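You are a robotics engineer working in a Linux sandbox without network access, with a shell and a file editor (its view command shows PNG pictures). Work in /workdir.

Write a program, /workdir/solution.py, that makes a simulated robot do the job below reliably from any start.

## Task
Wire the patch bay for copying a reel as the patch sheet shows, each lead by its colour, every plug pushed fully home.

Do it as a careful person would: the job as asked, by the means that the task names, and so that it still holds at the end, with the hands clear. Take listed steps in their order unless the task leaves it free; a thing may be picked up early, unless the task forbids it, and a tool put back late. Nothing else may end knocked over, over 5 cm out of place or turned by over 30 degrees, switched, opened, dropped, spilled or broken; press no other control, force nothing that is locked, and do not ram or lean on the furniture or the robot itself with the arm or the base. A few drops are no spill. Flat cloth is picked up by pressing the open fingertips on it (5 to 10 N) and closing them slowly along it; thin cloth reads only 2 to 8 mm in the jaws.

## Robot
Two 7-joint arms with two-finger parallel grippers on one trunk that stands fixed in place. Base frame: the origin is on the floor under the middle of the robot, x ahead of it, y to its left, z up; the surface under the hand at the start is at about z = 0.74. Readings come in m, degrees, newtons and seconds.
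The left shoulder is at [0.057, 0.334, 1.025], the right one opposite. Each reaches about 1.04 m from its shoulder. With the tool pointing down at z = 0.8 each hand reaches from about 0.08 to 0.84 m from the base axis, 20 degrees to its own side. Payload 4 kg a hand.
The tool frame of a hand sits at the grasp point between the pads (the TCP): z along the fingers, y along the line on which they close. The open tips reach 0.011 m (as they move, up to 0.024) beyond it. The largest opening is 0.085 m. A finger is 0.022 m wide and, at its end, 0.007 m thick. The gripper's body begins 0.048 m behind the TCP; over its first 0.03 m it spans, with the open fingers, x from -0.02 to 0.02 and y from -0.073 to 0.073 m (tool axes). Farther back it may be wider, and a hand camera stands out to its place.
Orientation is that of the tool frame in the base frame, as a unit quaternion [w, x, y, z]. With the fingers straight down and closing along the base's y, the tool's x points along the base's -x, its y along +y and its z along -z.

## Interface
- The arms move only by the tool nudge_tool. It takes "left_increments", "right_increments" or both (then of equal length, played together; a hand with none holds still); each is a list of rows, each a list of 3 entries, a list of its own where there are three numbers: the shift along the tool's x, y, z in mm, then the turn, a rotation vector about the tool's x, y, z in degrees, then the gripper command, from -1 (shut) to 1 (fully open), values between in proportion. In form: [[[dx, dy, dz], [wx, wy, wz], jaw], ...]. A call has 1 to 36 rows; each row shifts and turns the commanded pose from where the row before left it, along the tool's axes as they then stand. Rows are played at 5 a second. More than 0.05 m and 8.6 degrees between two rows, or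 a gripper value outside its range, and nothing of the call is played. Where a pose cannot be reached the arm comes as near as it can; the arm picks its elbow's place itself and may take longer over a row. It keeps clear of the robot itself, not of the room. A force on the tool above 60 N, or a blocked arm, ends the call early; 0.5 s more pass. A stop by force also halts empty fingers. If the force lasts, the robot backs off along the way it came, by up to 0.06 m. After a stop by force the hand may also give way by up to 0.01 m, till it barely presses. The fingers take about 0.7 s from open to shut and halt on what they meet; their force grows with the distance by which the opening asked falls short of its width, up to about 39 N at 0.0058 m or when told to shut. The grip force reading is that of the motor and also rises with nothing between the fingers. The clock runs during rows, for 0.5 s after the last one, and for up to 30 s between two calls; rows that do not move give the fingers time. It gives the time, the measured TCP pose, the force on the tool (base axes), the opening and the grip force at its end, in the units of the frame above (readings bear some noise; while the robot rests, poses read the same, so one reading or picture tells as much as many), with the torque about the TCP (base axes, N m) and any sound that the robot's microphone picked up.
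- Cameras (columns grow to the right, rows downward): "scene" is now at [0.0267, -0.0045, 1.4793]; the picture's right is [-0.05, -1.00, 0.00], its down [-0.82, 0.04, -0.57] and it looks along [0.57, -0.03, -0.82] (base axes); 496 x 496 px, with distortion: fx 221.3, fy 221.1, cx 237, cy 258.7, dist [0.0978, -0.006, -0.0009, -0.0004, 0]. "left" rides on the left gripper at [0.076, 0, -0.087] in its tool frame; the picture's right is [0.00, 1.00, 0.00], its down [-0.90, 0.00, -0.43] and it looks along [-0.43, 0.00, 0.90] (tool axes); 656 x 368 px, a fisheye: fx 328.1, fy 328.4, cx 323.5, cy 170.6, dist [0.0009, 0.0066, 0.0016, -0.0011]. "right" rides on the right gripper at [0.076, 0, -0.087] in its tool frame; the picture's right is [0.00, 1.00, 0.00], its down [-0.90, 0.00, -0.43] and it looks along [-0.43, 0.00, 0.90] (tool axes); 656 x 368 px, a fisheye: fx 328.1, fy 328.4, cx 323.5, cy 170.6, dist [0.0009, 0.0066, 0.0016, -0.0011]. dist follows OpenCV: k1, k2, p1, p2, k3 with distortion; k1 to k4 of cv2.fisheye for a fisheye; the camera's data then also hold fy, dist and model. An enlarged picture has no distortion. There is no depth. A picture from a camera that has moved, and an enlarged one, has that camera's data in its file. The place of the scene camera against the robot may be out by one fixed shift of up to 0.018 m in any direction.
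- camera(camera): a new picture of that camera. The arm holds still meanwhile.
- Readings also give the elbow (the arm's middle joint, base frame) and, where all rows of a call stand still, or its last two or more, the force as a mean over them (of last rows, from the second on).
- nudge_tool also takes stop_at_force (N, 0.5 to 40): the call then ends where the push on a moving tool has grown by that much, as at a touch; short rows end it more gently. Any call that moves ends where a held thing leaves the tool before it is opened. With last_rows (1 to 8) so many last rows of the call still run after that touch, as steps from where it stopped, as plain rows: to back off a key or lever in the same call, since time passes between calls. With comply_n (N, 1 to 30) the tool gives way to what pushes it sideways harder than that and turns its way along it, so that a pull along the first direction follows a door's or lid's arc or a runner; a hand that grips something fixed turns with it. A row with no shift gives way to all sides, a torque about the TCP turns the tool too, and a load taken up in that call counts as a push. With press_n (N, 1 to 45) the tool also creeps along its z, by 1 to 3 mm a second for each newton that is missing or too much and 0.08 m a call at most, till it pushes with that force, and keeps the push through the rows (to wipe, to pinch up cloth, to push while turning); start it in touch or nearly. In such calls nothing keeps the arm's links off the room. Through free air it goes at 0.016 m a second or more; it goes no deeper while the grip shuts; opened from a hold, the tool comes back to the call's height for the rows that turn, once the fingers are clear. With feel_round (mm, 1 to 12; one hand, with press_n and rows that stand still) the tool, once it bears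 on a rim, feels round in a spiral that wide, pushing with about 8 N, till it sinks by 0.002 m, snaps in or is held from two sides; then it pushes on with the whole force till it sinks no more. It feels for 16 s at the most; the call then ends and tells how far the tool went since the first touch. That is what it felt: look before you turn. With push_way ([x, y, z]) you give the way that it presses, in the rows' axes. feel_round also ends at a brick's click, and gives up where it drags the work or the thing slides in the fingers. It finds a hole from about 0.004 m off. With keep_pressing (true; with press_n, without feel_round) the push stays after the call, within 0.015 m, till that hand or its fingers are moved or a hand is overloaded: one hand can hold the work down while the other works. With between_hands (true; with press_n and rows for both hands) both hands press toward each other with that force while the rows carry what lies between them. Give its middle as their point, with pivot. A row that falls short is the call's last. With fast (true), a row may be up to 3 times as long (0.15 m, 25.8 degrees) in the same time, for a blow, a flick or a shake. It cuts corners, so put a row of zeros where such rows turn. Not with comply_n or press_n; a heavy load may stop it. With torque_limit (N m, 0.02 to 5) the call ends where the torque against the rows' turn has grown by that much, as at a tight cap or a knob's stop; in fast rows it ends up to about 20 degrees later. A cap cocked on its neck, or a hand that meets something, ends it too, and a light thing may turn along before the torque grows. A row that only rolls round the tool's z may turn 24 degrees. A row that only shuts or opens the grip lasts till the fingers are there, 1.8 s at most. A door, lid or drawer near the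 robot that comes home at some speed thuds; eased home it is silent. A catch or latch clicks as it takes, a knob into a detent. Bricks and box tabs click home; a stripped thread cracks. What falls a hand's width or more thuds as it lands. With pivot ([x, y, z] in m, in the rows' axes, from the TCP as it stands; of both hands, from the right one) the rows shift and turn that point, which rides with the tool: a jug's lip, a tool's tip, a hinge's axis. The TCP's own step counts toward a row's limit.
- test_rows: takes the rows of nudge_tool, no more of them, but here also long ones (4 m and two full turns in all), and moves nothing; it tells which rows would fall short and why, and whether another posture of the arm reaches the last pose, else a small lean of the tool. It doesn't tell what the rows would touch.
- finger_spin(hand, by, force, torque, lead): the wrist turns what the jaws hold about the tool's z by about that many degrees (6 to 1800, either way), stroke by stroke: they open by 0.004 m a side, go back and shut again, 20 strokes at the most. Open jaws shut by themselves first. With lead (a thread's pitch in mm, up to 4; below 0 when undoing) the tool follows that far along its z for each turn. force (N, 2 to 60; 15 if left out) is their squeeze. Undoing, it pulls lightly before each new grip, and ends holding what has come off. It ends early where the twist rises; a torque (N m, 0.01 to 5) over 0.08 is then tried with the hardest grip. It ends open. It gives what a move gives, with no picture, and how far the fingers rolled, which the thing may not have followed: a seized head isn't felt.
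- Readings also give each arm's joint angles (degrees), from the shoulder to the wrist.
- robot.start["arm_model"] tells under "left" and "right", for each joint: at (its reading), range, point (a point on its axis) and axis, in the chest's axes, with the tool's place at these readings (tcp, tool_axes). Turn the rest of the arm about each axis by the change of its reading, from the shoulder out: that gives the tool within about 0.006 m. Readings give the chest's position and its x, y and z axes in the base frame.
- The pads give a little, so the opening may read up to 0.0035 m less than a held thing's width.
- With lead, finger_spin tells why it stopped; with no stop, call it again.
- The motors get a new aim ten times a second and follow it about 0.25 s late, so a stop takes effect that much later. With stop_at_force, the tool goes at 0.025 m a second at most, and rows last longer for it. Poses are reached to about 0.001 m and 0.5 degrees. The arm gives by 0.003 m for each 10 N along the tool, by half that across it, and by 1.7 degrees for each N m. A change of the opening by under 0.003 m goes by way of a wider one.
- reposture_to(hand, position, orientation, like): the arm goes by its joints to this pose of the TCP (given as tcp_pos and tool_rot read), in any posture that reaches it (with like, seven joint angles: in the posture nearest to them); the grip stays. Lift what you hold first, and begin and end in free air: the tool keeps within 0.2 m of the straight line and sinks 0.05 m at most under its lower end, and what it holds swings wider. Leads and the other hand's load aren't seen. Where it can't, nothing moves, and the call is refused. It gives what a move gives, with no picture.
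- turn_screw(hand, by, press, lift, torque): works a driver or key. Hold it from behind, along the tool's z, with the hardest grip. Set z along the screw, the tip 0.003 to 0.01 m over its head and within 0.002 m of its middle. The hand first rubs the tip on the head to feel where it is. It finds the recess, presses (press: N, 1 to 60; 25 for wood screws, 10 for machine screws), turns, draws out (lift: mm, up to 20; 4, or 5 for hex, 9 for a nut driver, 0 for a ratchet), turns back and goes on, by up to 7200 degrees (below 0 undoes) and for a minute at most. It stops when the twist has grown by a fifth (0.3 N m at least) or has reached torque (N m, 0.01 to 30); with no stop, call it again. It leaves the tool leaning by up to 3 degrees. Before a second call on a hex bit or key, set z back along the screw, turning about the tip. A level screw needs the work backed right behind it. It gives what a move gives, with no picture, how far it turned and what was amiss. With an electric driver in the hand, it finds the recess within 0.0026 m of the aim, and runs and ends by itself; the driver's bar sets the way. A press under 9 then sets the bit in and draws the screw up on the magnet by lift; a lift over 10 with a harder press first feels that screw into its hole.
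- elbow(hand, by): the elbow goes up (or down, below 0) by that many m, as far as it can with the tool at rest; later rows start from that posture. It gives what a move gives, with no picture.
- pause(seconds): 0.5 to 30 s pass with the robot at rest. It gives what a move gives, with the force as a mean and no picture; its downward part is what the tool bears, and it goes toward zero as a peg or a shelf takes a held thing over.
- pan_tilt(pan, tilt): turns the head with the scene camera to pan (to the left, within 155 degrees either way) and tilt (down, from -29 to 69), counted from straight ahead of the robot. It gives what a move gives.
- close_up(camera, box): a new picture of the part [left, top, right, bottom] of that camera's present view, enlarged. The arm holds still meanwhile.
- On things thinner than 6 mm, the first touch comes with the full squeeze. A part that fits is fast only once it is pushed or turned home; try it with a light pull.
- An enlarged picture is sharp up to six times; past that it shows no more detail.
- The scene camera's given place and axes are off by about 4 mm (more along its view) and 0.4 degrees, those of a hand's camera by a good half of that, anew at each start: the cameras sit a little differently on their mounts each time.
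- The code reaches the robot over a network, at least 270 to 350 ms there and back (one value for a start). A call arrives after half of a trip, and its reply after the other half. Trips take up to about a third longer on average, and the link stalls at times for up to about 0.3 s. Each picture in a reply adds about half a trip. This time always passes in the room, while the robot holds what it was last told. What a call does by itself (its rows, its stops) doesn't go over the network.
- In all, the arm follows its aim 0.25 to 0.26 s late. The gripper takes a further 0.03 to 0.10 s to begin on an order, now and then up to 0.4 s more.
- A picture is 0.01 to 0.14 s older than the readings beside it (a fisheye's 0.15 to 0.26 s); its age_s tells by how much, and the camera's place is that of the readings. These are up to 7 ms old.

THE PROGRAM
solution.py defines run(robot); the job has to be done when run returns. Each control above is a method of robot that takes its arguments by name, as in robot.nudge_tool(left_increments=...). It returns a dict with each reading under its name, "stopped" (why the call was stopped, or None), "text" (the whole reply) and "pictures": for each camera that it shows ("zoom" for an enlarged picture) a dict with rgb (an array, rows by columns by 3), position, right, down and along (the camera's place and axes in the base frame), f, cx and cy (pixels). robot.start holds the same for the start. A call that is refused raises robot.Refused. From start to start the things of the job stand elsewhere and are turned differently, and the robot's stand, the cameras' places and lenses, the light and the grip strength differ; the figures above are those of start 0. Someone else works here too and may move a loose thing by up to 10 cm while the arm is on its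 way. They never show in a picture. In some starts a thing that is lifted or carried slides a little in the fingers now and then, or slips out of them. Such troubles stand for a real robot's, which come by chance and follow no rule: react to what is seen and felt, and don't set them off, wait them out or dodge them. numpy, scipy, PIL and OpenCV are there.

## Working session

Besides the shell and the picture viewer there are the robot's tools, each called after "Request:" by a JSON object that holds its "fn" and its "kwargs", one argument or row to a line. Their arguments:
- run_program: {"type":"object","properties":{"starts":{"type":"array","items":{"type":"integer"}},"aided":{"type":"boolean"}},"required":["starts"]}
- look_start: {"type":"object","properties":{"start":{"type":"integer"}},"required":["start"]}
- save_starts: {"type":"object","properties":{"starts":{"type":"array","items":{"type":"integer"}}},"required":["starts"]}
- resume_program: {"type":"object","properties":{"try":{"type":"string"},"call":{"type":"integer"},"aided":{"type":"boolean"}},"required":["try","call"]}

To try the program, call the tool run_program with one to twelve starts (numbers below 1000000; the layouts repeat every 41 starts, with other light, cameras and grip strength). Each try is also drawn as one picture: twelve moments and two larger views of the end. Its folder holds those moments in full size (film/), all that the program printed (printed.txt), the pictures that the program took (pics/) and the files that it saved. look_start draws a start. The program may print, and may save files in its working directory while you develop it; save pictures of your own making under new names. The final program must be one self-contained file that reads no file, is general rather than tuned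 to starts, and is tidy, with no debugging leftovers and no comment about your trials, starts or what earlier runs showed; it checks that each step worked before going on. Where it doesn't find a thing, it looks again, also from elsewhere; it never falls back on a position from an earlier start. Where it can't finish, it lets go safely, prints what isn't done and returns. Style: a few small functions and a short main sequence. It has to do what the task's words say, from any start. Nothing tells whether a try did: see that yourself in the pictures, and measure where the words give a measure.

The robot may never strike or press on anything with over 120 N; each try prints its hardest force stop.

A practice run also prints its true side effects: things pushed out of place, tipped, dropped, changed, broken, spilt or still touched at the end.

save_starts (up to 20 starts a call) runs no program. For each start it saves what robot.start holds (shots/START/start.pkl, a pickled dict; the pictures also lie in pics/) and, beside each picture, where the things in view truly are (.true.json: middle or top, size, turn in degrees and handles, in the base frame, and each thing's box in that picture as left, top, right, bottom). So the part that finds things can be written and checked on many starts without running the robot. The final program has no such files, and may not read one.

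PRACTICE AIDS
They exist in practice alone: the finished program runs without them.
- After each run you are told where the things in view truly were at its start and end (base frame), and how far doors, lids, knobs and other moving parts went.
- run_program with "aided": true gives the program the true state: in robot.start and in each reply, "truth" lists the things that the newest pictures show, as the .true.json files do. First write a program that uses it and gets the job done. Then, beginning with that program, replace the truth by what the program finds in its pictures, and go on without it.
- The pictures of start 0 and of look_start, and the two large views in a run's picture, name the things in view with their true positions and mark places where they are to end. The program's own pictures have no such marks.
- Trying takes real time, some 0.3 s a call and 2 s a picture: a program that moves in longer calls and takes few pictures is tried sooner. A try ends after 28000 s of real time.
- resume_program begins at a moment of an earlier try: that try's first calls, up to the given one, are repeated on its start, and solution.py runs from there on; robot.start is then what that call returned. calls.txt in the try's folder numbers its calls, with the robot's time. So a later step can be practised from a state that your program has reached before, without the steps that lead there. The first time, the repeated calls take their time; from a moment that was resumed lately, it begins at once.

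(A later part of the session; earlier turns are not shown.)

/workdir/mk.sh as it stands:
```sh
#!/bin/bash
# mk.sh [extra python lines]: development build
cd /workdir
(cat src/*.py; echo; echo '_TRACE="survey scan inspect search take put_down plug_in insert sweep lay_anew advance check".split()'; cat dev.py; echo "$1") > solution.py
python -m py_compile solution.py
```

```bash
cd /workdir && cat src/b_vision.py && cat dev.py && cat br.sh lg.sh
```

```text
# ---------------------------------------------------------------- pictures

class View:
    """An enlarged picture and the pose of its camera, corrected by a small shift and turn."""

    def __init__(self, picture, correction=np.zeros(6), grey=np.zeros(2)):
        self.picture, self.grey = picture, grey
        axes = np.column_stack([picture[k] for k in ("right", "down", "along")])
        self.position = picture["position"] + axes @ correction[:3]
        self.axes = axes @ Rotation.from_rotvec(correction[3:]).as_matrix()
        self.f, self.middle = picture["f"], np.array([picture["cx"], picture["cy"]])

    def project(self, points):
        seen = (points - self.position) @ self.axes
        return self.middle + self.f * seen[..., :2] / np.maximum(seen[..., 2:], 1e-3)

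    def at_height(self, pixel, z):
        ray = self.axes @ np.append((pixel - self.middle) / self.f, 1.0)
        return self.position + np.multiply.outer((z - self.position[2]) / ray[2], ray)

    def sample(self, image, points, outside=0.0):
        pixels = self.project(points)
        return map_coordinates(image, [pixels[..., 1], pixels[..., 0]], order=1, cval=outside)

    def tones(self, blur=0.8):
        """Log brightness and hue of each pixel."""
        rgb = cv2.GaussianBlur(self.picture["rgb"].astype(np.float32), (0, 0), blur)
        log = np.log(rgb + 4)
        return log.mean(axis=2), log[..., [0, 2]] - log[..., [1]] - self.grey

    def likeness(self, colour, scale):
        """How much each pixel looks like the lead of that colour, from 0 to 1; scale is
        the number of pixels to a metre where the lead is."""
        brightness, hue = self.tones()
        if colour != "white":
            return hue_likeness(hue, colour).astype(np.float32)
        disc = cv2.getStructuringElement(cv2.MORPH_ELLIPSE, (int(0.026 * scale) | 1,) * 2)
        usual = cv2.medianBlur((40 * brightness).astype(np.uint8), min(int(0.08 * scale), 250) | 1) / 40
        rise = brightness - np.maximum(cv2.morphologyEx(brightness, cv2.MORPH_OPEN, disc), usual)
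        plain = np.clip(2.5 - np.linalg.norm(hue, axis=2) / 0.16, 0, 1)
        return (np.clip(rise / 0.2 - 0.35, 0, 1) * plain).astype(np.float32)


def hue_likeness(hue, colour):
    x, y = np.array(HUES[colour]) / np.sum(np.square(HUES[colour]))
    along, across = hue @ [x, y], np.abs(hue @ [y, -x])
    return np.clip(2.2 * (np.minimum(along, 1.5) - 1.2 * across) - 0.5, 0, 1)


# ---------------------------------------------------------------- the bay

def find_bay(view, around, reach):
    """The place whose twelve socket rings fit the picture best, or None."""
    step = 0.001
    offsets = np.arange(-reach, reach, step)
    plane = around + np.stack(np.broadcast_arrays(offsets[:, None], offsets, 0), axis=-1)
    flat = view.sample(view.tones()[0], plane, outside=5.0).astype(np.float32)
    radius = np.hypot(*np.mgrid[-16:17, -16:17]) * step
    ring, angle = (radius > 0.005) & (radius < 0.008), np.arctan2(*np.mgrid[-16:17, -16:17])
    contrasts = []
    for quarter in range(4):
        around_ring = ((radius > 0.0105) & (radius < 0.014)
                       & (np.cos(angle - quarter * np.pi / 2) > 0.7))
        contrasts.append(cv2.filter2D(flat, -1, ring / ring.sum() - around_ring / around_ring.sum()))
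    ringlike = np.pad(np.clip(np.min(contrasts, axis=0), 0, 0.4), 140)
    n, best = len(offsets), (0.0, None)
    for turn in range(-40, 41):
        shifts = np.round(SOCKETS @ turn_z(turn).T / step).astype(int) + 140
        fit = sum(ringlike[i:i + n, j:j + n] for i, j, _ in shifts) / len(shifts)
        i, j = np.unravel_index(fit.argmax(), fit.shape)
        if fit[i, j] > best[0]:
            best = fit[i, j], Place(*plane[i, j], turn)
    return best[1] if best[0] > 0.2 else None


def ring_pixel(view, brightness, centre):
    """The pixel at the middle of the socket ring near that point, or None."""
    spokes = direction(np.arange(0, 360, 7.5))
    terms = np.column_stack([spokes[:, :2], np.ones(len(spokes))])
    for span in (0.004, 0.002, 0.001):
        radii = RING + np.linspace(-span, span, 41)
        profiles = view.sample(brightness, centre + spokes[:, None] * radii[:, None], np.nan)
        if np.isnan(profiles).any():
            return None
        fall = -np.gradient(profiles, axis=1)
        weights = np.clip(fall - 0.5 * fall.max(axis=1, keepdims=True), 0, None) + 1e-9
        edge = weights @ radii / weights.sum(axis=1)
        good = np.ones(len(spokes), bool)
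        for _ in range(4):
            circle = np.linalg.lstsq(terms[good], edge[good], rcond=None)[0]
            misfit = np.abs(terms @ circle - edge)
            good = misfit <= max(2.5 * np.median(misfit), 5e-5)
        centre = centre + [circle[0], circle[1], 0.0]
    if np.median(misfit) > 1.2e-4 or abs(circle[2] - RING) > 8e-4:
        return None
    return view.project(centre)


def ring_pixels(view, bay):
    """{socket number: pixel} for the rings that the picture shows."""
    brightness = np.exp(view.tones()[0])
    found = {k: ring_pixel(view, brightness, p) for k, p in enumerate(bay.to_base(SOCKETS))}
    return {k: pixel for k, pixel in found.items() if pixel is not None}


def nearby_ring_pixels(view, bay):
    """The same for a bay that may be some millimetres from where the camera expects it."""
    shifts = lattice([0, -0.005, 0.005], [0, -0.005, 0.005], [0])
    return max((ring_pixels(view, Place(*bay.origin + shift, bay.turn)) for shift in shifts), key=len)


def fit_bay_and_camera(sightings, bay, spread):
    """The bay's place and the camera's correction that explain (picture, ring pixels) pairs.

    spread tells how far each of the ten unknowns may be from its first guess."""
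    guess = np.r_[bay.origin, bay.turn, np.zeros(6)]

    def misfit(x):
        sockets = Place(*x[:4]).to_base(SOCKETS)
        parts = [View(picture, x[4:]).project(sockets[list(rings)]) - list(rings.values())
                 for picture, rings in sightings if rings]
        return np.r_[np.concatenate(parts).ravel() / 0.3, (x - guess) / spread]

    x = least_squares(misfit, guess, loss="soft_l1", x_scale=spread).x
    return Place(*x[:4]), x[4:]


# ---------------------------------------------------------------- the sheet

def on_sheet(sheet, right, up):
    """Points of the sheet's face, measured from the middle of its lower edge."""
    lean = np.radians(SHEET_LEAN)
    right, up = np.broadcast_arrays(right, up)
    return sheet.to_base(np.stack([up * np.sin(lean), -right, up * np.cos(lean)], axis=-1))


def dark_quadrangles(view):
    """Corners (clockwise from the upper left) of large dark patches with a bright border."""
    brightness = view.tones()[0]
    paper = cv2.blur(cv2.dilate(brightness, np.ones((21, 21))), (15, 15))
    masks = [brightness < level for level in np.arange(5.3, 3.6, -0.12)]
    for mask in masks + [brightness < paper - drop for drop in (0.3, 0.5)]:
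        mask = cv2.morphologyEx(mask.astype(np.uint8), cv2.MORPH_OPEN, np.ones((3, 3)))
        for outline in cv2.findContours(mask, cv2.RETR_LIST, cv2.CHAIN_APPROX_SIMPLE)[0]:
            if cv2.contourArea(outline) > 0.03 * mask.size:
                hull = cv2.convexHull(outline)
                corners = cv2.approxPolyDP(hull, 0.02 * cv2.arcLength(hull, True), True)[:, 0]
                if len(corners) == 4:
                    yield np.roll(corners, -corners.sum(axis=1).argmin(), axis=0).astype(np.float32)


def dot_colours(view, corners):
    """The colour of each of the diagram's twelve dots; None for an empty one."""
    brightness, hue = view.tones()
    warp = cv2.getPerspectiveTransform(np.float32([[0, 0], [1, 0], [1, 1], [0, 1]]), corners)
    dots = np.float32([[0.154 * (column + 1), row] for row in (0.264, 0.736) for column in range(6)])
    pixels = np.round(cv2.perspectiveTransform(dots[None], warp)[0]).astype(int)
    panels = np.round(cv2.perspectiveTransform(dots[None] + np.float32([0.077, 0]), warp)[0])
    panel = np.median([brightness[int(v), int(u)] for u, v in panels[[0, 1, 2, 3, 4, 6, 7, 8, 9, 10]]])
    colours = []
    for u, v in pixels:
        patch = np.s_[v - 1:v + 2, u - 1:u + 2]
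        likeness = {c: hue_likeness(hue[patch], c).mean() for c in HUES if c != "white"}
        likeness["white"] = 0.3 * (brightness[patch].mean() > panel + 0.15)
        colour = max(likeness, key=likeness.get)
        colours.append(colour if likeness[colour] > 0.25 else None)
    return colours


def read_sheet(view):
    """The sheet's place and {colour: (out socket, in socket)}, or None."""
    width, low, high = DIAGRAM
    right, up = np.array([-1, 1, 1, -1]) * width / 2, np.array([high, high, low, low])
    for corners in dark_quadrangles(view):
        guess = np.r_[view.at_height(corners.mean(axis=0), TABLE_Z + 0.16)[:2] - [0.1, 0], TABLE_Z, 0]
        fit = least_squares(lambda x: np.r_[(view.project(on_sheet(Place(*x), right, up)) - corners).ravel(),
                                            (x[2] - TABLE_Z) / 0.001], guess)
        if np.abs(fit.fun).max() < 8:
            colours = dot_colours(view, corners)
            if all(colours[:6].count(c) == 1 and colours[6:].count(c) == 1 for c in HUES):
                return Place(*fit.x), {c: (colours.index(c), colours.index(c, 6)) for c in HUES}
    return None


# ---------------------------------------------------------------- loose plugs

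def plug_pattern(white):
    """Points round a plug as (along, across, end, weight), with weights above zero where
    its colour belongs. Points at an end move outward when the plug is seen aslant."""
    half, side = BARREL / 2, BARREL_RADIUS
    groups = [
        (0.45, [(a, b, 0) for a in np.linspace(-0.012, 0.012, 5) for b in (0.002 - side, 0, side - 0.002)]),
        (0.25, [(e * (half - 0.002), b, e) for e in (-1, 1) for b in (-0.005, 0.005)]),
        (0.30, [(-half - a, 0, 0) for a in (0.006, 0.010, 0.015, 0.020)]),
        (-0.60, [(a, e * (side + 0.002), 0) for a in np.linspace(-0.012, 0.012, 4) for e in (-1, 1)]),
        (-0.30, [(-half - a, b, -1) for a in (0.003, 0.008) for b in (-0.0062, 0.0062)]),
        (-0.30, [(half + a, b, 1) for a in (0.002, 0.007) for b in (-0.0052, 0.0052)]),
        (-0.15, [(half + PIN + a, 0, 0) for a in (0.004, 0.009)] if white
         else [(half + a, 0, 1) for a in (0.005, 0.012, 0.020)]),
    ]
    return np.array([(*point, weight / len(points)) for weight, points in groups for point in points]).T


class Search:
    """Looks for plugs of one colour in views of the place round a point."""

    def __init__(self, views, colour, point):
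        self.views, self.pattern = views, plug_pattern(colour == "white")
        self.scales = [view.f / np.linalg.norm(point - view.position) for view in views]
        self.likeness = [cv2.GaussianBlur(view.likeness(colour, scale), (0, 0), 0.0008 * scale)
                         for view, scale in zip(views, self.scales)]

    def scores(self, centres, axes):
        """How well plugs at those centres and along those axes fit the views, up to 1."""
        along, across, end, weight = self.pattern
        total = 0.0
        for view, likeness in zip(self.views, self.likeness):
            ray = unit(centres - view.position)
            side = np.cross(axes, ray)
            slant = np.abs(np.sum(axes * ray, axis=-1)) / np.maximum(np.linalg.norm(side, axis=-1), 0.4)
            bulge = end * np.sqrt(np.maximum(BARREL_RADIUS ** 2 - across ** 2, 0)) * slant[..., None]
            points = (centres[..., None, :] + (along + bulge)[..., None] * axes[..., None, :]
                      + across[:, None] * unit(side)[..., None, :])
            total = total + view.sample(likeness, points) @ weight
        return total / len(self.views)

    def thick_spots(self):
        """Pixels of the first view in the middle of patches about as thick as a barrel."""
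        radius = BARREL_RADIUS * self.scales[0]
        depth = cv2.distanceTransform((self.likeness[0] > 0.4).astype(np.uint8), cv2.DIST_L2, 5)
        depth = cv2.GaussianBlur(depth, (0, 0), 0.6 * radius)
        peaks = depth >= cv2.dilate(depth, np.ones((int(2 * radius) | 1,) * 2))
        return np.argwhere(peaks & (depth > 0.3 * radius) & (depth < 1.3 * radius))[:, ::-1].astype(float)

    def refine(self, plug, free=False):
        """The best fit near that plug; its height and dip change only if they are free."""
        side = direction(plug.heading + 90)
        changes = np.zeros((5, 6))
        changes[[0, 1, 3], [0, 1, 2]] = 0.002
        changes[[2, 4], 3:] = 0.1 * side, 0.15 * np.cross(plug.axis, side)
        changes = changes[:5 if free else 3]

        def changed(amounts):
            centre, axis = np.split(np.r_[plug.centre, plug.axis] + amounts @ changes, 2)
            return Plug(centre, unit(axis), float(self.scores(centre, unit(axis))))

        simplex = np.vstack([np.zeros(len(changes)), np.eye(len(changes))])
        return changed(minimize(lambda amounts: -changed(amounts).score, simplex[0], method="Nelder-Mead",
                                options={"initial_simplex": simplex, "xatol": 0.02, "fatol": 1e-4}).x)

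    def plugs(self, heights, dips, least):
        """The plugs in sight at about those heights and dips, best first."""
        axes, found = direction(*np.meshgrid(np.arange(-180, 180, 12.0), dips)).reshape(-1, 3), []
        for pixel in self.thick_spots():
            spots = self.views[0].at_height(pixel, np.array(heights))
            seen = [view.sample(likeness, spots) for view, likeness in zip(self.views, self.likeness)]
            spots = spots[np.min(seen, axis=0) > 0.3]
            centres = spots[:, None, None] + np.array([-0.006, 0, 0.006])[:, None, None] * axes
            scores = self.scores(centres, np.broadcast_to(axes, centres.shape))
            if scores.size and scores.max() > 0.3:
                i, j, k = np.unravel_index(scores.argmax(), scores.shape)
                found.append(self.refine(Plug(centres[i, j, k], axes[k], 0), free=len(heights) > 1))
        return distinct([plug for plug in found if plug.score > least])


def distinct(plugs):
    """The plugs, best first, without second sightings of the same one."""
    kept = []
    for plug in sorted(plugs, key=lambda plug: -plug.score):
        if all(np.linalg.norm(plug.centre - other.centre) > 0.013 for other in kept):
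            kept.append(plug)
    return kept


def slit_offset(view, pose):
    """How far along the tool's y the dark slit between the shut pads shows."""
    across = np.arange(-0.005, 0.005, 0.0001)
    points = pose.position + lattice([0.011], across, np.linspace(0.0, 0.016, 9)) @ pose.axes.T
    profile = view.sample(view.tones()[0], points).reshape(len(across), -1).mean(axis=1)
    darkness = np.convolve(profile, np.repeat([1, -1, 1], [7, 14, 7]), "valid")
    return across[darkness.argmax() + 14] - 0.00005


# ================================================================ development hooks
import pickle as _pk, time as _tm, traceback as _tb, functools as _ft
np.set_printoptions(suppress=True, precision=4, linewidth=200)
_log = open("log.txt", "w"); _S = {"t": 0, "n": 0, "truth": None, "calls": 0, "tag": ""}
def print(*a):
    _log.write(f"[{_S['calls']} {_S['t']:.0f}] " + " ".join(str(x) for x in a) + "\n"); _log.flush()
def _fmt(x):
    if isinstance(x, Plug): return f"P({x.centre} h{x.heading:.0f} d{x.dip:.0f} s{x.score:.2f}{_err(x)})"
    if isinstance(x, Grip): return f"G({_fmt(x.plug)} open {x.opening} tilt {x.tilt:.0f} along {x.along} bank {x.bank})"
    if isinstance(x, Target): return f"T({x.socket} h{x.heading:.0f})"
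    if isinstance(x, Pose): return f"({x.position} h{x.heading:.0f} d{x.dip:.0f})"
    if isinstance(x, Hand): return x.side
    if isinstance(x, Place): return f"Place({x.origin} {x.turn:.2f})"
    if isinstance(x, (float, np.floating)): return f"{x:.4g}"
    if isinstance(x, (list, tuple)): return "[" + ", ".join(map(_fmt, x)) + "]"
    if isinstance(x, dict): return "{" + ", ".join(f"{k}: {_fmt(v)}" for k, v in x.items() if not (isinstance(v, list) and not v)) + "}"
    if isinstance(x, (Job, View)): return ""
    if isinstance(x, np.ndarray) and x.size > 12: return f"array{x.shape}"
    return str(x)
def _plugs():
    return np.array([t["centre"] for t in _S["truth"] or [] if t["name"] == "jack plug"]).reshape(-1, 3)
def _err(p):
    T = _plugs()
    if not len(T): return ""
    e = p.centre + 0.009 * p.axis - T
    e = e[np.linalg.norm(e, axis=1).argmin()]
    return f" e{np.round(e * 1000).astype(int).tolist()}"
class _Robot:
    def __init__(s, r): s._r = r; s.start = r.start; s.Refused = r.Refused
    def __getattr__(s, n):
        f = getattr(s._r, n)
        def g(**k):
            _S["calls"] += 1
            try: r = f(**k)
            except s._r.Refused as e: print("REFUSED", n, e); raise
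            _S["t"] = r.get("time_s", _S["t"])
            if r.get("pictures"): _S["truth"] = r.get("truth")
            if n == "test_rows" and "short" in r["text"]: print("  test:", len(next(iter(k.values()))), r["text"][:130])
            e = {a: v for a, v in r.items() if not a.startswith(("left", "right", "chest", "head", "text", "time_s", "pictures", "truth", "stopped", "every row", "stops so far")) and "joints allow" not in a}
            if n == "nudge_tool" and "out of reach" in r["text"]: print("  REACH", [l for l in r["text"].splitlines() if "out of reach" in l][0].replace("out of reach, approached as far as the arm can", "")[:110])
            if n not in ("close_up", "camera") and (e or (r.get("stopped") and (k.get("stop_at_force", 6) == 6 or "left the" in r["stopped"]))): print("  EXTRA", n, e, r.get("stopped"))
            if n == "nudge_tool":
                h = "left" if "left_increments" in k else "right"
                if np.linalg.norm(r[h + "_force"]) > 4 and k.get("stop_at_force", 6) == 6 and _S["tag"] not in ("insert", "sweep"): print("  FORCE", h, r[h + "_force"], r[h + "_tcp_pos"])
            return r
        return g
def _trace(owner, name):
    f = getattr(owner, name) if not isinstance(owner, dict) else owner[name]
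    @_ft.wraps(f)
    def g(*a, **k):
        t = _tm.process_time(); old = _S["tag"]; _S["tag"] = name
        print(">", name, _fmt([x for x in a if not isinstance(x, Job)]))
        try: r = f(*a, **k)
        except Trouble as e: print("!", name, e); raise
        finally: _S["tag"] = old
        if r is not None and name!="scan": print("<", name, _fmt(r), f"cpu {_tm.process_time() - t:.1f}")
        return r
    if isinstance(owner, dict): owner[name] = g
    else: setattr(owner, name, g)
for _n in list(vars(Job)):
    if _n in _TRACE: _trace(Job, _n)
_look = Camera.look
def _look2(s, point, radius):
    v = _look(s, point, radius); _S["n"] += 1
    name = f"{_S['n']:03d}_{_S['tag']}_{s.name[0]}"
    extra = {h.side: (h.pose().position, h.pose().axes) for h in _S.get("hands", [])}; extra['holds'] = {h.side: h.hold and tuple(h.hold) for h in _S.get("hands", [])}
    _pk.dump(dict(v.picture, correction=s.correction, grey=s.grey, truth=_S["truth"], point=point, frames=extra), open(name + ".pkl", "wb"))
    print("  pic", name)
    return v
Camera.look = _look2
_hinit = Hand.__init__
def _hinit2(s, *a): _hinit(s, *a); _S.setdefault("hands", []).append(s)
Hand.__init__ = _hinit2
_grip = Hand.grip
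def _grip2(s, o):
    _grip(s, o); w = s.read("gripper_width"); print("  grip", s.side, o, w, s.read("finger_force"), _fmt(s.pose()), s.read("force"), s.read("elbow"), np.round(s.read("joint angles")).astype(int)); return w
Hand.grip = _grip2
_cal = Job.calibrate
def _cal2(s, h, b): _cal(s, h, b); print("  cal", _fmt(h.bay), h.camera.correction, h.camera.grey, 'slit', round(h.offset*1000,1))
Job.calibrate = _cal2
_next = Job.next_lead
def _next2(s):
    c = _next(s)
    return c if _S["t"] < _S.get("limit", 1e9) else None
Job.next_lead = _next2
_run = run
def run(robot):
    try: _run(_Robot(robot))
    except Exception: print(_tb.format_exc()); raise
_move = Hand.move
def _move2(s, *p, **k):
    try: _move(s, *p, **k)
    except Trouble:
        print("  SHORT", s.side, _fmt(s.pose()), "for", _fmt(p[-1]), np.round(s.read("joint angles")).astype(int))
        print("  TEXT", " ".join(l for l in s.reading["text"].splitlines() if not l.startswith(("left_", "right_", "chest", "head", "time_s")))[:500])
        raise
Hand.move = _move2
_move3 = Hand.move
def _move4(s, *p, **k):
    if not (_S.get("lay") and k.get("step") == 0.016 and len(p) > 5): return _move3(s, *p, **k)
    for part in (p[:3], p[3:4], p[4:7]):
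        _move3(s, *part, **k); s.robot.camera(camera="scene"); T = _plugs()
        hang = s.pose().position - 0.08 * direction(s.pose().heading)
        T = T[np.argsort(np.linalg.norm((T - hang)[:, :2], axis=1))[:3]]
        print("  LAY", s.side[0], np.round(1000 * s.bay.to_own(hang)).astype(int), np.round(1000 * s.bay.to_own(T)).astype(int).tolist())
    if p[7:]: _move3(s, *p[7:], **k)
Hand.move = _move4
_opt = Job.options
def _opt2(s, *a):
    o = sorted(_opt(s, *a), key=lambda o: o[0])
    print("  options", [f"{c:.1f} {h.side[0]} t{g.tilt:.0f} a{g.along} b{g.bank} {k}" for c, h, g, k in o[:8]]); return o
Job.options = _opt2
_touch = Job.touch
def _touch2(s, hand, mouth, offset, *a):
    h = _touch(s, hand, mouth, offset, *a); print("peck", offset, round(1000 * h, 1), hand.read("force")); return h
Job.touch = _touch2
_se = Job.socket_error
def _se2(s, *a):
    e = _se(s, *a); print("  rings", np.round(1000 * e, 1)); return e
Job.socket_error = _se2
_sn = Job.snaps
def _sn2(s, hand):
    r = _sn(s, hand); print("home", round(1000 * (hand.height() - s.bay.origin[2]), 1), hand.sounds); return r
Job.snaps = _sn2
_nu = Hand.nudge
def _nu2(s, shift):
    _nu(s, shift)
    if shift[2] < 0: print("  push", round(1000 * (s.height() - 0.79), 1), s.read("force"), s.sounds)
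Hand.nudge = _nu2
_sw = Job.sweep
def _sw2(s, hand, mouth, socket, angle):
    hand.look(hand.bay.to_base(SOCKETS[socket]), 0.075); _sw(s, hand, mouth, socket, angle)
Job.sweep = _sw2
_le = Hand.lift_elbow
def _le2(s):
    a = s.read("elbow"); p = s.pose().position; _le(s)
    if a[2] < 1.15: print("  elbow", a, s.read("elbow"), np.round(1000 * (s.pose().position - p), 1), np.round(s.read("joint angles")).astype(int))
Hand.lift_elbow = _le2
#!/bin/bash
# brief log
python - "$@" <<'P'
import sys,re
for run in sys.argv[1].split(','):
  pk=0; out=run; cur=None
  for l in open(f'/workdir/runs/{run}/log.txt'):
    m=re.match(r'\[(\d+) (\d+)\] +(.*)',l)
    if not m:
        if 'Error' in l: out+=' | '+l.strip()[:150]
        continue
    n,t,l=m.groups(); l=re.sub(r' +',' ',l); s=None
    if l.startswith('peck'): pk+=1; continue
    if l.startswith('> advance'):
        c=l[11:-1]
        if c!=cur: print(out); out=f'@{n} t{t} '+c; cur=c
        continue
    if l.startswith('> take'): s='@'+n+re.sub(r'> take \[(\w)\w+, G\(P\(\[[^]]*\] (h\S+) d(\S+) s(\S\S\S\S).* tilt (\S+) along (\S+) bank (\S+)\).*',r' take \1 \2 d\3 s\4 t\5 a\6 b\7 ',l).replace(' d0 ',' ').replace(' d-0 ',' ').replace(' a0.0 ',' ').replace(' b0 ',' ').strip()
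    if l.startswith('> plug_in'): s=re.sub(r'.*T\((.*)\).*',r'to \1',l)
    if l.startswith(('> put_down','> sweep','> search','> lay_anew','> check ')): s=l.split()[1]
    if l.startswith('home'): s=f'p{pk} '+re.sub(r'\[[^]]*\] ?','',l); pk=0
    if l.startswith(('Not done','Trying','Giving','Not plugged','The bay','FORCE','REFUSED','SHORT','REACH','FILLED','NOTE')): s=(f'p{pk} ' if pk else '')+f'@{n} t{t} '+re.sub(r'the \w+ plug had to be moved first','moved',l.replace('Not done: ','!! ').replace('Trying again: ','!! '))[:100]; pk=0
    if l.startswith('EXTRA') and "{'heard': 'snap'}" not in l and '{} None' not in l: s=f'@{n} '+re.sub('; the commanded pose.*','',l[6:]).replace('nudge_tool','').replace('the force on the tool changed by as much as was asked','force')[:80]
    if l.startswith('NOTE'): s=l[5:]
    if s: out+=' | '+s
  print(out)
P
#!/bin/bash
# lg.sh RUN from to [width]
awk -F'[][ ]' -v a=$2 -v b=$3 '$2>=a && $2<=b' /workdir/runs/$1/log.txt | grep -v -e '  pic ' -e options | sed 's/  */ /g' | cut -c1-${4:-200}
```

```bash
cd /workdir && ./mk.sh '_S["limit"]=1800'
```

```text
(no output)
```

Request:
{"fn": "run_program", "kwargs": {
  "starts": [1,4,8,10,12,14,19,25],
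  "aided": true
}}

```text
start 1: the program ran to its end; ended at 996 s after 485 calls; force stops 0; side effects: none; picture: runs/026_start1/film.png
truly, at the start (base frame, m): patch lead middle [0.551, 0.414, 0.743]; jack plug middle [0.585, 0.287, 0.747], turned -170.0 degrees; jack plug middle [0.625, 0.305, 0.747], turned 138.0 degrees; patch lead middle [0.491, -0.157, 0.743]; jack plug middle [0.453, -0.031, 0.747], turned 66.0 degrees; jack plug middle [0.497, -0.026, 0.747], turned 168.0 degrees; patch lead middle [0.469, 0.414, 0.743]; jack plug middle [0.439, 0.286, 0.747], turned 150.0 degrees; jack plug middle [0.483, 0.284, 0.747], turned 152.0 degrees; patch lead middle [0.705, -0.305, 0.743]; jack plug middle [0.643, -0.191, 0.747], turned -169.0 degrees; jack plug middle [0.684, -0.175, 0.747], turned 151.0 degrees; patch lead middle [0.737, 0.419, 0.743]; jack plug middle [0.709, 0.291, 0.747], turned 79.0 degrees; jack plug middle [0.753, 0.289, 0.747], turned 161.0 degrees
truly, at the end (base frame, m): patch lead middle [0.662, 0.112, 0.836]; jack plug middle [0.685, 0.176, 0.798], turned 171.0 degrees; jack plug middle [0.625, -0.011, 0.798], turned -31.0 degrees; patch lead middle [0.633, 0.039, 0.829]; jack plug middle [0.685, 0.082, 0.798], turned -10.0 degrees; jack plug middle [0.625, 0.083, 0.798], turned -22.0 degrees; patch lead middle [0.707, -0.041, 0.855]; jack plug middle [0.685, 0.035, 0.798], turned -179.0 degrees; jack plug middle [0.625, -0.059, 0.798], turned -83.0 degrees; patch lead middle [0.647, 0.056, 0.834]; jack plug middle [0.685, -0.011, 0.798], turned 1.0 degrees; jack plug middle [0.625, 0.176, 0.798], turned -27.0 degrees; patch lead middle [0.645, 0.048, 0.848]; jack plug middle [0.625, 0.129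, 0.798], turned 175.0 degrees; jack plug middle [0.685, -0.058, 0.798], turned -16.0 degrees

start 4: the program ran to its end; ended at 1280 s after 647 calls; force stops 0; side effects: none; picture: runs/026_start4/film.png
truly, at the start (base frame, m): patch lead middle [0.551, 0.197, 0.743]; jack plug middle [0.561, 0.066, 0.747], turned 76.0 degrees; jack plug middle [0.604, 0.077, 0.747], turned 135.0 degrees; patch lead middle [0.565, -0.306, 0.743]; jack plug middle [0.478, -0.212, 0.747], turned 175.0 degrees; jack plug middle [0.512, -0.184, 0.747], turned -170.0 degrees; patch lead middle [0.54, 0.061, 0.743]; jack plug middle [0.518, -0.047, 0.747], turned 45.0 degrees; jack plug middle [0.557, -0.068, 0.747], turned 140.0 degrees; patch lead middle [0.622, -0.544, 0.743]; jack plug middle [0.611, -0.413, 0.747], turned 162.0 degrees; jack plug middle [0.654, -0.416, 0.747], turned 84.0 degrees; patch lead middle [0.721, 0.231, 0.743]; jack plug middle [0.658, 0.116, 0.747], turned 63.0 degrees; jack plug middle [0.7, 0.102, 0.747], turned 145.0 degrees; patch sheet middle [0.832, -0.414, 0.873], turned -99.0 degrees
truly, at the end (base frame, m): patch lead middle [0.666, -0.091, 0.848]; jack plug middle [0.685, -0.023, 0.798], turned 177.0 degrees; jack plug middle [0.625, -0.211, 0.798], turned -27.0 degrees; patch lead middle [0.673, -0.169, 0.824]; jack plug middle [0.685, -0.118, 0.798], turned 6.0 degrees; jack plug middle [0.625, -0.117, 0.798], turned -13.0 degrees; patch lead middle [0.623, -0.154, 0.826]; jack plug middle [0.685, -0.165, 0.798], turned -179.0 degrees; jack plug middle [0.625, -0.258, 0.798], turned -132.0 degrees; patch lead middle [0.643, -0.154, 0.857]; jack plug middle [0.685, -0.212, 0.798], turned 6.0 degrees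; jack plug middle [0.625, -0.023, 0.798], turned -18.0 degrees; patch lead middle [0.618, -0.16, 0.846]; jack plug middle [0.625, -0.071, 0.798], turned -139.0 degrees; jack plug middle [0.685, -0.258, 0.798], turned 12.0 degrees

start 8: the program ran to its end; ended at 1600 s after 834 calls; force stops 0; side effects: none; picture: runs/026_start8/film.png
truly, at the start (base frame, m): patch lead middle [0.503, 0.284, 0.743]; jack plug middle [0.464, 0.158, 0.747], turned 157.0 degrees; jack plug middle [0.507, 0.153, 0.747], turned 99.0 degrees; patch lead middle [0.477, -0.336, 0.743]; jack plug middle [0.39, -0.237, 0.747], turned 101.0 degrees; jack plug middle [0.428, -0.214, 0.747], turned -177.0 degrees; patch lead middle [0.364, 0.11, 0.743]; jack plug middle [0.37, -0.021, 0.747], turned 157.0 degrees; jack plug middle [0.413, -0.012, 0.747], turned 174.0 degrees; patch lead middle [0.451, -0.461, 0.743]; jack plug middle [0.43, -0.332, 0.748], turned 156.0 degrees; jack plug middle [0.472, -0.331, 0.747], turned 18.0 degrees; patch lead middle [0.593, 0.3, 0.743]; jack plug middle [0.555, 0.174, 0.747], turned 75.0 degrees; jack plug middle [0.598, 0.169, 0.747], turned 156.0 degrees; return box leaflet middle [0.781, 0.15, 0.873], turned 90.0 degrees
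truly, at the end (base frame, m): patch lead middle [0.571, -0.055, 0.905]; jack plug middle [0.585, 0.026, 0.798], turned 173.0 degrees; jack plug middle [0.525, -0.161, 0.798], turned -34.0 degrees; patch lead middle [0.55, -0.032, 0.852]; jack plug middle [0.585, -0.067, 0.798], turned -8.0 degrees; jack plug middle [0.525, -0.067, 0.798], turned 61.0 degrees; patch lead middle [0.527, -0.166, 0.82]; jack plug middle [0.525, -0.209, 0.798], turned -87.0 degrees; jack plug middle [0.585, -0.115, 0.798], turned 175.0 degrees; patch lead middle [0.529, -0.083, 0.826]; jack plug middle [0.525, 0.027, 0.798], turned -177.0 degrees; jack plug middle [0.585, -0.161, 0.798], turned 6.0 degrees; patch lead middle [0.516, -0.127, 0.856]; jack plug middle [0.525, -0.021, 0.798], turned 172.0 degrees; jack plug middle [0.585, -0.209, 0.798], turned 75.0 degrees

start 10: the program ran to its end; ended at 1063 s after 539 calls; force stops 0; side effects: none; picture: runs/026_start10/film.png
truly, at the start (base frame, m): patch lead middle [0.514, 0.455, 0.743]; jack plug middle [0.474, 0.329, 0.747], turned 157.0 degrees; jack plug middle [0.518, 0.323, 0.747], turned 91.0 degrees; patch lead middle [0.416, -0.199, 0.743]; jack plug middle [0.398, -0.07, 0.747], turned 57.0 degrees; jack plug middle [0.442, -0.071, 0.747], turned 159.0 degrees; patch lead middle [0.432, 0.36, 0.743]; jack plug middle [0.397, 0.234, 0.747], turned 149.0 degrees; jack plug middle [0.44, 0.23, 0.747], turned 153.0 degrees; patch lead middle [0.531, -0.32, 0.743]; jack plug middle [0.487, -0.196, 0.747], turned 177.0 degrees; jack plug middle [0.53, -0.188, 0.747], turned 98.0 degrees; patch lead middle [0.646, 0.447, 0.743]; jack plug middle [0.599, 0.326, 0.747], turned 102.0 degrees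; jack plug middle [0.641, 0.316, 0.747], turned 156.0 degrees; patch sheet middle [0.721, -0.23, 0.873], turned -96.0 degrees
truly, at the end (base frame, m): patch lead middle [0.548, 0.103, 0.896]; jack plug middle [0.585, 0.176, 0.798], turned 174.0 degrees; jack plug middle [0.525, -0.011, 0.798], turned -50.0 degrees; patch lead middle [0.576, 0.041, 0.819]; jack plug middle [0.585, 0.083, 0.798], turned 3.0 degrees; jack plug middle [0.525, 0.083, 0.798], turned -14.0 degrees; patch lead middle [0.596, -0.013, 0.825]; jack plug middle [0.585, 0.036, 0.798], turned 180.0 degrees; jack plug middle [0.525, -0.058, 0.798], turned -159.0 degrees; patch lead middle [0.553, 0.054, 0.838]; jack plug middle [0.585, -0.011, 0.798], turned 3.0 degrees; jack plug middle [0.525, 0.176, 0.798], turned -33.0 degrees; patch lead middle [0.52, 0.048, 0.859]; jack plug middle [0.525, 0.129, 0.798], turned -178.0 degrees; jack plug middle [0.585, -0.059, 0.798], turned -17.0 degrees

start 12: the program ran to its end; ended at 1097 s after 549 calls; force stops 1, the hardest at 73 N; side effects: none; picture: runs/026_start12/film.png
truly, at the start (base frame, m): patch lead middle [0.624, 0.443, 0.745]; jack plug middle [0.629, 0.305, 0.747], turned -175.0 degrees; jack plug middle [0.668, 0.329, 0.748], turned -149.0 degrees; patch lead middle [0.492, -0.26, 0.743]; jack plug middle [0.518, -0.132, 0.747], turned -5.0 degrees; jack plug middle [0.559, -0.148, 0.747], turned 117.0 degrees; patch lead middle [0.587, 0.241, 0.743]; jack plug middle [0.547, 0.117, 0.747], turned 141.0 degrees; jack plug middle [0.591, 0.11, 0.747], turned 156.0 degrees; patch lead middle [0.628, -0.371, 0.743]; jack plug middle [0.632, -0.24, 0.747], turned 155.0 degrees; jack plug middle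 [0.675, -0.248, 0.747], turned 76.0 degrees; patch lead middle [0.697, 0.378, 0.743]; jack plug middle [0.728, 0.252, 0.747], turned 152.0 degrees; jack plug middle [0.768, 0.268, 0.747], turned 84.0 degrees
truly, at the end (base frame, m): patch lead middle [0.696, 0.046, 0.831]; jack plug middle [0.735, 0.127, 0.798], turned 150.0 degrees; jack plug middle [0.675, -0.061, 0.799], turned -99.0 degrees; patch lead middle [0.682, -0.03, 0.84]; jack plug middle [0.735, 0.032, 0.798], turned 3.0 degrees; jack plug middle [0.675, 0.032, 0.798], turned -22.0 degrees; patch lead middle [0.709, -0.073, 0.83]; jack plug middle [0.735, -0.015, 0.798], turned -177.0 degrees; jack plug middle [0.675, -0.108, 0.798], turned -145.0 degrees; patch lead middle [0.688, 0.005, 0.833]; jack plug middle [0.735, -0.061, 0.798], turned 3.0 degrees; jack plug middle [0.675, 0.127, 0.798], turned -28.0 degrees; patch lead middle [0.718, 0.007, 0.84]; jack plug middle [0.675, 0.08, 0.798], turned 171.0 degrees; jack plug middle [0.735, -0.109, 0.798], turned -27.0 degrees

start 14: the program ran to its end; ended at 1372 s after 671 calls; force stops 0; side effects: none; picture: runs/026_start14/film.png
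truly, at the start (base frame, m): patch lead middle [0.683, 0.486, 0.745]; jack plug middle [0.632, 0.368, 0.747], turned 159.0 degrees; jack plug middle [0.653, 0.359, 0.748], turned -176.0 degrees; patch lead middle [0.47, -0.211, 0.742]; jack plug middle [0.503, -0.084, 0.747], turned -24.0 degrees; jack plug middle [0.543, -0.103, 0.747], turned -24.0 degrees; patch lead middle [0.491, 0.262, 0.743]; jack plug middle [0.531, 0.137, 0.747], turned -164.0 degrees; jack plug middle [0.57, 0.158, 0.747], turned -163.0 degrees; patch lead middle [0.666, -0.268, 0.743]; jack plug middle [0.622, -0.144, 0.747], turned 177.0 degrees; jack plug middle [0.666, -0.136, 0.747], turned 97.0 degrees; patch lead middle [0.664, 0.415, 0.75]; jack plug middle [0.724, 0.314, 0.75], turned -130.0 degrees; jack plug middle [0.755, 0.317, 0.747], turned -133.0 degrees
truly, at the end (base frame, m): patch lead middle [0.704, 0.118, 0.85]; jack plug middle [0.735, 0.177, 0.798], turned 169.0 degrees; jack plug middle [0.675, -0.011, 0.798], turned -126.0 degrees; patch lead middle [0.684, 0.093, 0.821]; jack plug middle [0.735, 0.083, 0.798], turned 11.0 degrees; jack plug middle [0.675, 0.083, 0.798], turned -12.0 degrees; patch lead middle [0.745, -0.015, 0.825]; jack plug middle [0.735, 0.036, 0.798], turned 175.0 degrees; jack plug middle [0.675, -0.058, 0.798], turned -154.0 degrees; patch lead middle [0.734, 0.072, 0.826]; jack plug middle [0.735, -0.012, 0.798], turned 15.0 degrees; jack plug middle [0.675, 0.177, 0.798], turned 26.0 degrees; patch lead middle [0.724, 0.023, 0.863]; jack plug middle [0.735, -0.058, 0.798], turned -23.0 degrees; jack plug middle [0.675, 0.129, 0.798], turned 77.0 degrees

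start 19: the program ran to its end; ended at 971 s after 467 calls; force stops 0; side effects: none; picture: runs/026_start19/film.png
truly, at the start (base frame, m): patch lead middle [0.622, 0.276, 0.746]; jack plug middle [0.615, 0.143, 0.748], turned -165.0 degrees; jack plug middle [0.661, 0.152, 0.748], turned -159.0 degrees; patch lead middle [0.617, -0.328, 0.743]; jack plug middle [0.535, -0.23, 0.747], turned 173.0 degrees; jack plug middle [0.571, -0.204, 0.747], turned -165.0 degrees; patch lead middle [0.609, 0.163, 0.743]; jack plug middle [0.564, 0.041, 0.747], turned 152.0 degrees; jack plug middle [0.606, 0.032, 0.747], turned 145.0 degrees; patch lead middle [0.653, -0.53, 0.743]; jack plug middle [0.671, -0.4, 0.747], turned 151.0 degrees; jack plug middle [0.713, -0.413, 0.747], turned 124.0 degrees; patch lead middle [0.682, 0.23, 0.743]; jack plug middle [0.719, 0.104, 0.747], turned -179.0 degrees; jack plug middle [0.759, 0.124, 0.747], turned 178.0 degrees
truly, at the end (base frame, m): patch lead middle [0.702, -0.097, 0.897]; jack plug middle [0.735, -0.024, 0.798], turned 180.0 degrees; jack plug middle [0.675, -0.211, 0.798], turned -34.0 degrees; patch lead middle [0.716, -0.17, 0.823]; jack plug middle [0.735, -0.117, 0.798], turned 3.0 degrees; jack plug middle [0.675, -0.118, 0.798], turned -15.0 degrees; patch lead middle [0.713, -0.164, 0.836]; jack plug middle [0.735, -0.165, 0.798], turned 175.0 degrees; jack plug middle [0.675, -0.259, 0.798], turned -157.0 degrees; patch lead middle [0.708, -0.152, 0.854]; jack plug middle [0.735, -0.211, 0.798], turned -4.0 degrees; jack plug middle [0.675, -0.024, 0.798], turned -36.0 degrees; patch lead middle [0.698, -0.138, 0.87]; jack plug middle [0.735, -0.258, 0.798], turned 142.0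 degrees; jack plug middle [0.675, -0.071, 0.798], turned 174.0 degrees

start 25: the program ran to its end; ended at 1201 s after 593 calls; force stops 0; side effects: none; picture: runs/026_start25/film.png
truly, at the start (base frame, m): patch lead middle [0.661, 0.303, 0.743]; jack plug middle [0.622, 0.182, 0.747], turned 162.0 degrees; jack plug middle [0.671, 0.167, 0.747], turned 161.0 degrees; patch lead middle [0.558, -0.314, 0.743]; jack plug middle [0.571, -0.184, 0.747], turned 21.0 degrees; jack plug middle [0.614, -0.196, 0.747], turned 132.0 degrees; patch lead middle [0.57, 0.27, 0.743]; jack plug middle [0.539, 0.138, 0.747], turned 128.0 degrees; jack plug middle [0.583, 0.146, 0.747], turned 146.0 degrees; patch lead middle [0.593, -0.426, 0.744]; jack plug middle [0.57, -0.297, 0.748], turned -131.0 degrees; jack plug middle [0.614, -0.297, 0.747], turned 142.0 degrees; patch lead middle [0.759, 0.307, 0.743]; jack plug middle [0.741, 0.178, 0.747], turned 83.0 degrees; jack plug middle [0.785, 0.179, 0.747], turned 165.0 degrees
truly, at the end (base frame, m): patch lead middle [0.727, -0.056, 0.902]; jack plug middle [0.735, 0.026, 0.798], turned 176.0 degrees; jack plug middle [0.675, -0.161, 0.798], turned -44.0 degrees; patch lead middle [0.714, -0.063, 0.887]; jack plug middle [0.735, -0.067, 0.798], turned -2.0 degrees; jack plug middle [0.675, -0.067, 0.798], turned 14.0 degrees; patch lead middle [0.747, -0.165, 0.825]; jack plug middle [0.735, -0.114, 0.798], turned 177.0 degrees; jack plug middle [0.675, -0.208, 0.798], turned -157.0 degrees; patch lead middle [0.753, -0.059, 0.827]; jack plug middle [0.675, 0.026, 0.798], turned 180.0 degrees; jack plug middle [0.735, -0.162, 0.798], turned 17.0 degrees; patch lead middle [0.671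, -0.103, 0.857]; jack plug middle [0.675, -0.021, 0.798], turned 175.0 degrees; jack plug middle [0.735, -0.209, 0.798], turned -11.0 degrees
```

```bash
cd /workdir && ./br.sh 026_start1,026_start4,026_start8,026_start10,026_start12,026_start14,026_start19,026_start25 | cut -c1-1300
```

```text
026_start1
@45 t92 yellow | @50take l h-93 s0.98 t30 | to 3 h175 | p2 home 31.8 snap | @90take l h176 d29 s0.96 t-78 | to 11 h175 | p4 home 21.5 snap
@135 t268 blue | @140take r h97 s0.98 t30 | to 2 h175 | p2 home 32.1 snap | @180take r h-98 s0.98 t-78 | to 8 h185 | p2 home 18.5 snap
@216 t433 red | @221take l h-66 s0.98 t30 | to 0 h175 | p2 home 31.3 snap | @263take l h137 s0.97 t-78 | to 10 h175 | p2 home 22.3 snap
@297 t596 green | @302take r h110 s0.98 t80 | put_down | @315 t647 !! moved | @329take r h88 s0.99 t30 | to 4 h185 | p2 home 31.7 snap | @369take r h-87 s0.99 t-78 | to 6 h185 | p2 home 21.2 snap
@404 t823 white | @409take l h-93 s0.97 t30 | to 7 h175 | p2 home 35.1 snap | @451take r h87 s0.97 t-68 b7 | to 5 h258 | p2 home 22.7 snap | @485 t993 The bay is wired.
026_start4
@45 t81 blue | @50take r h129 s0.98 t80 | put_down | @63 t128 !! moved | @73take r h76 s0.98 t30 | to 2 h185 | p2 home 30.1 snap | @112take r h-99 s0.98 t-78 | to 8 h185 | p2 home 20.8 snap
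@145 t288 yellow | @150take r h-118 s0.92 t80 | put_down | @162 t339 !! moved | @174take l h-81 s0.98 t30 | to 3 h175 | p2 home 32.7 snap | @213take l h89 s0.98 t-68 | to 11 h175 | p2 home 23.8 snap | @240 t513 REACH left hand : row 7 (row 7: joint 4 at its end (1 is at the shoulder); short by 0.007 m and 1.0 
@244 t522 red | @249take l h-76 s0.98 t30 | to 0 h175 | p2 home 32.4 snap | @289take l h126 s0.98 t-78 | to 10 h175 | p4 home 18.6 snap | @333 t694 FORCE left [5.6, -1.2, 1.8] [0.5381, -0.2016, 0.8318]
@338 t707 green | @339 t712 REACH right hand : row 9 (row 9: joint 6 at its end (1 is at the shoulder); short by 0.005 m and 0.0 | @339 t712 SHORT right ([ 0.6758 -0.4673 1.0392] h90 d64) for ([ 0.6797 -0.47 0.9389] h90 d65) [-25 66 -45 4 16 | @343take r h86 s0.99 t30 | to 4 h185 | p3 home 30.4  | p0 home 30.5  | sweep | p3 home 27.0 snap | @423take r h-94 s0.98 t-78 | to 6 h185 | p2 home 20.3 snap
@458 t931 white | @463take l h-110 s0.96 t80 | put_down | @476 t983 !! moved | @490take l h-85 s0.99 t30 | to 7 h175 | p12 home 49.5  | p0 home 32.3 snap | @592take r h99 s0.97 t-78 | to 5 h258 | p7 home 21.4 snap | @647 t1278 The bay is wired.
026_start8
@45 t77 yellow | @52take l h-78 s0.99 t30 | to 3 h175 | p2 home 31.5 snap | @95take l h-171 d-2 s0.98 t-78 | to 11 h175 | put_down | p12 @163 t310 !! the pin does not find its socket | @173take l h179 s0.98 t-78 | to 11 h175 | p2 home 22.5  | p0 home 26.4  | sweep | p2 home 22.8 snap
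@239 t448 blue | @244take r h121 s0.97 t30 | to 2 h175 | p3 home 32.2 snap | @285take r h-120 s0.97 t-80 a0.035 | put_down | @298 t583 !! moved | @308take r h-137 s0.97 t-78 | to 8 h185 | p12 home 36.6  | p0 home 23.3 snap
@397 t735 green | @402take r h94 s0.98 t80 a0.035 | put_down | @415 t780 !! moved | @429take r h79 s0.98 t30 | to 4 h195 | p3 home 30.4 snap | @475take r h-149 s0.96 t-78 | @479 t899 !! the green plug has moved | @489take r h-149 s0.96 t-78 | @493 t924 !! the green plug has moved | @503take r h-149 d10 s0.98 t-78 | to 6 h185 | p2 home 23.8 snap
@536 t1004 red | @541take l h-98 s0.99 t30 | to 0 h175 | p2 home 33.8 snap | @582take l h153 s0.97 t-78 | to 10 h175 | p2 home 21.1 snap
@615 t1164 white | @626take l h-98 s0.96 t30 | to 7 h175 | p2 home 32.6  | p0 home 36.8  | sweep | p3 home 36.4  | sweep | p2 home 37.6  | sweep | p2 home 37.8  | sweep | p2 home 33.6 snap | @776take r h94 s0.94 t-78 | to 5 h258 | @784 t1484 REACH right hand : row 5 (row 5: joint 1, 6 at its end (1 is at the shoulder); short by 0.02 m and 6 | @784 t1484 SHORT right ([ 0.5325 -0.2715 0.9193] h78 d26) for ([ 0.5815 -0.2858 0.9162] h438 d12) [-175 -60 -12 | put_down | @790 t1518 !! the right hand did not get where it was sent | @800take r h-130 s0.96 t-78 | to 5 h258 | p2 home 21.7 snap | @834 t1598 The bay is wired.
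026_start10
@45 t82 blue | @50take r h88 s0.98 t30 | to 2 h185 | p2 home 31.1 snap | @87take r h-115 s0.98 t-78 | to 8 h185 | p2 home 21.0 snap
@119 t232 yellow | @124take l h-96 s0.98 t30 | to 3 h175 | p2 home 36.8  | p0 home 36.6  | sweep | p3 home 32.6 snap | @199take l h108 s0.98 t-80 a0.035 | put_down | @212 t417 !! moved | @222take l h120 s0.98 t-78 | to 11 h175 | p2 home 21.4 snap
@252 t495 red | @257take l h-98 s0.99 t30 | to 0 h175 | p2 home 29.5 snap | @294take l h158 s0.97 t-78 | to 10 h175 | p2 home 20.5 snap
@324 t643 green | @329take r h101 s0.98 t30 | to 4 h185 | p2 home 31.4 snap | @370take r h-68 s0.98 t-78 | to 6 h185 | p2 home 21.5 snap
@403 t802 white | @408take l h-103 s0.99 t80 | put_down | @421 t855 !! moved | @435take l h-84 s0.98 t30 | to 7 h175 | p8 home 31.6 snap | @505take r h107 s0.98 t-68 | to 5 h258 | p2 home 22.6 snap | @539 t1060 The bay is wired.
026_start12
@45 t80 blue | @50take r h69 s0.97 t30 | to 2 h185 | p2 home 30.8 snap | @90take r h-109 s0.96 t-78 | to 8 h185 | p2 home 21.7 snap
@118 t232 yellow | @123take l h-99 s0.98 t30 b7 | to 3 h175 | p2 home 31.9 snap | @160take l h97 s0.99 t-78 | to 11 h175 | p2 home 20.0 snap
@190 t388 red | @195take l h-82 s0.99 t30 | to 0 h175 | put_down | p8 @251 t523 !! the pin does not find its socket | @265take l h-66 s0.97 t30 | to 0 h175 | p2 home 31.0 snap | @303take l h115 s0.96 t-78 b7 | to 10 h175 | p8 home 17.9 snap | @365 t725 FORCE left [22.1, 0.2, 0.9] [0.5955, -0.0482, 0.8354] | @366  {} stopped in row 6 (left hand): the force on the tool passed its limit at 73 N
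@371 t737 green | @376take r h79 s0.96 t30 | to 4 h185 | p2 home 32.2 snap | @415take r h-84 s0.97 t-78 | to 6 h185 | p2 home 21.6 snap
@446 t895 white | @451take l h-66 s0.95 t30 | to 7 h175 | p2 home 31.3 snap | @492take r h85 s0.96 t-68 b7 | to 5 h258 | p4 home 21.6  | p0 home 28.8 snap | @549 t1095 The bay is wired.
026_start14
@45 t86 blue | @50take r h65 s0.98 t30 | to 2 h185 | p2 home 31.4 snap | @92take r h-108 s0.98 t-80 a0.035 | put_down | @105 t229 !! moved | @115take r h-119 s0.98 t-78 | to 8 h185 | p4 home 24.9  | p0 home 25.7  | sweep | p2 home 22.2 snap
@194 t382 yellow | @199take l h-63 s0.98 t30 | to 3 h175 | p2 home 31.8 snap | @238take l h88 s0.98 t-78 | to 11 h175 | p2 home 19.5 snap
@271 t539 green | @276take r h100 s0.99 t30 | to 4 h195 | p2 home 33.8 snap | @318take r h-127 s0.97 t-78 | to 6 h185 | p2 home 21.8 snap
@351 t702 red | @356take l h-107 s0.91 t80 a0.035 | put_down | @369 t749 !! moved | @383take l h-89 s0.99 t30 | to 0 h175 | p2 home 33.1 snap | @420take l h62 s0.92 t-78 | to 10 h175 | p8 home 15.7 snap
@486 t952 white | @491take l h-24 d-24 s0.96 t-104 a0.035 | @501 t981 !! the left hand has no clean grip on the white plug | @511take l h3 d-25 s0.94 t-105 a0.035 | @521 t1017 !! the left hand has no clean grip on the white plug | @531take l h4 s0.92 t-80 a0.035 | put_down | @545 t1079 !! moved | @567take l h-68 s0.98 t30 | to 7 h175 | p2 home 30.1 snap | @606take l h8 s0.92 t-80 b7 | put_down | @620 t1256 !! moved | @638take r h-118 s0.97 t-78 | to 5 h258 | p2 home 23.3 snap | @671 t1370 The bay is wired.
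026_start19
@45 t82 blue | @50take r h126 s0.98 t80 | put_down | @61 t127 !! moved | @71take r h76 s0.98 t30 | to 2 h185 | p2 home 31.3 snap | @110take r h-100 s0.98 t-78 | to 8 h185 | p2 home 20.4 snap
@144 t289 yellow | @149take l h-100 s0.97 t30 | to 3 h175 | p2 home 30.5 snap | @190take l h117 s0.98 t-78 | to 11 h175 | p2 home 20.6 snap | @220 t445 REACH left hand : row 8 (row 8: joint 4 at its end (1 is at the shoulder); short by 0.012 m and 1.0 
@224 t454 red | @229take l h-48 s0.97 t30 | to 0 h175 | p2 home 33.5 snap | @269take l h159 s0.97 t-78 | to 10 h175 | p2 home 19.3 snap
@304 t624 green | @309take r h73 s0.92 t30 | to 4 h185 | p2 home 32.7 snap | @348take r h-95 s0.98 t-78 | to 6 h185 | p4 home 21.1 snap
@385 t791 white | @390take l h-64 s0.92 t30 | to 7 h175 | p2 home 32.0 snap | @431take r h149 d16 s0.91 t-78 | to 5 h258 | p2 home 20.8 snap | @467 t969 The bay is wired.
026_start25
@45 t83 yellow | @50take l h-99 s0.98 t30 | to 3 h175 | p2 home 34.1 snap | @92take l h97 s0.99 t-80 | put_down | @105 t224 !! moved | @115take l h120 s0.98 t-78 | to 11 h175 | p2 home 20.4 snap
@147 t308 blue | @152take r h74 s0.98 t30 | to 2 h175 | p2 home 31.4 snap | @191take r h-108 d10 s0.98 t-70 a-0.031 | put_down | @204 t440 !! moved | @214take r h-128 s0.96 t-78 | to 8 h185 | p10 home 36.3  | p0 home 23.5 snap
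@293 t583 green | @298take r h64 s0.99 t30 | to 4 h195 | p2 home 33.0 snap | @338take r h-121 s0.97 t-78 b-7 | to 6 h185 | p10 home 36.4  | p0 home 24.0 snap
@414 t802 red | @419take l h-96 s0.99 t30 | to 0 h175 | p2 home 32.6 snap | @456take l h157 s0.97 t-78 | to 10 h175 | p2 home 19.9 snap
@491 t968 white | @496take l h-85 d9 s0.97 t71 | put_down | @509 t1018 !! moved | @523take l h-89 s0.99 t30 | to 7 h175 | p2 home 31.1 snap | @562take r h110 s0.97 t-78 | to 5 h258 | p2 home 21.5 snap | @593 t1199 The bay is wired.
```

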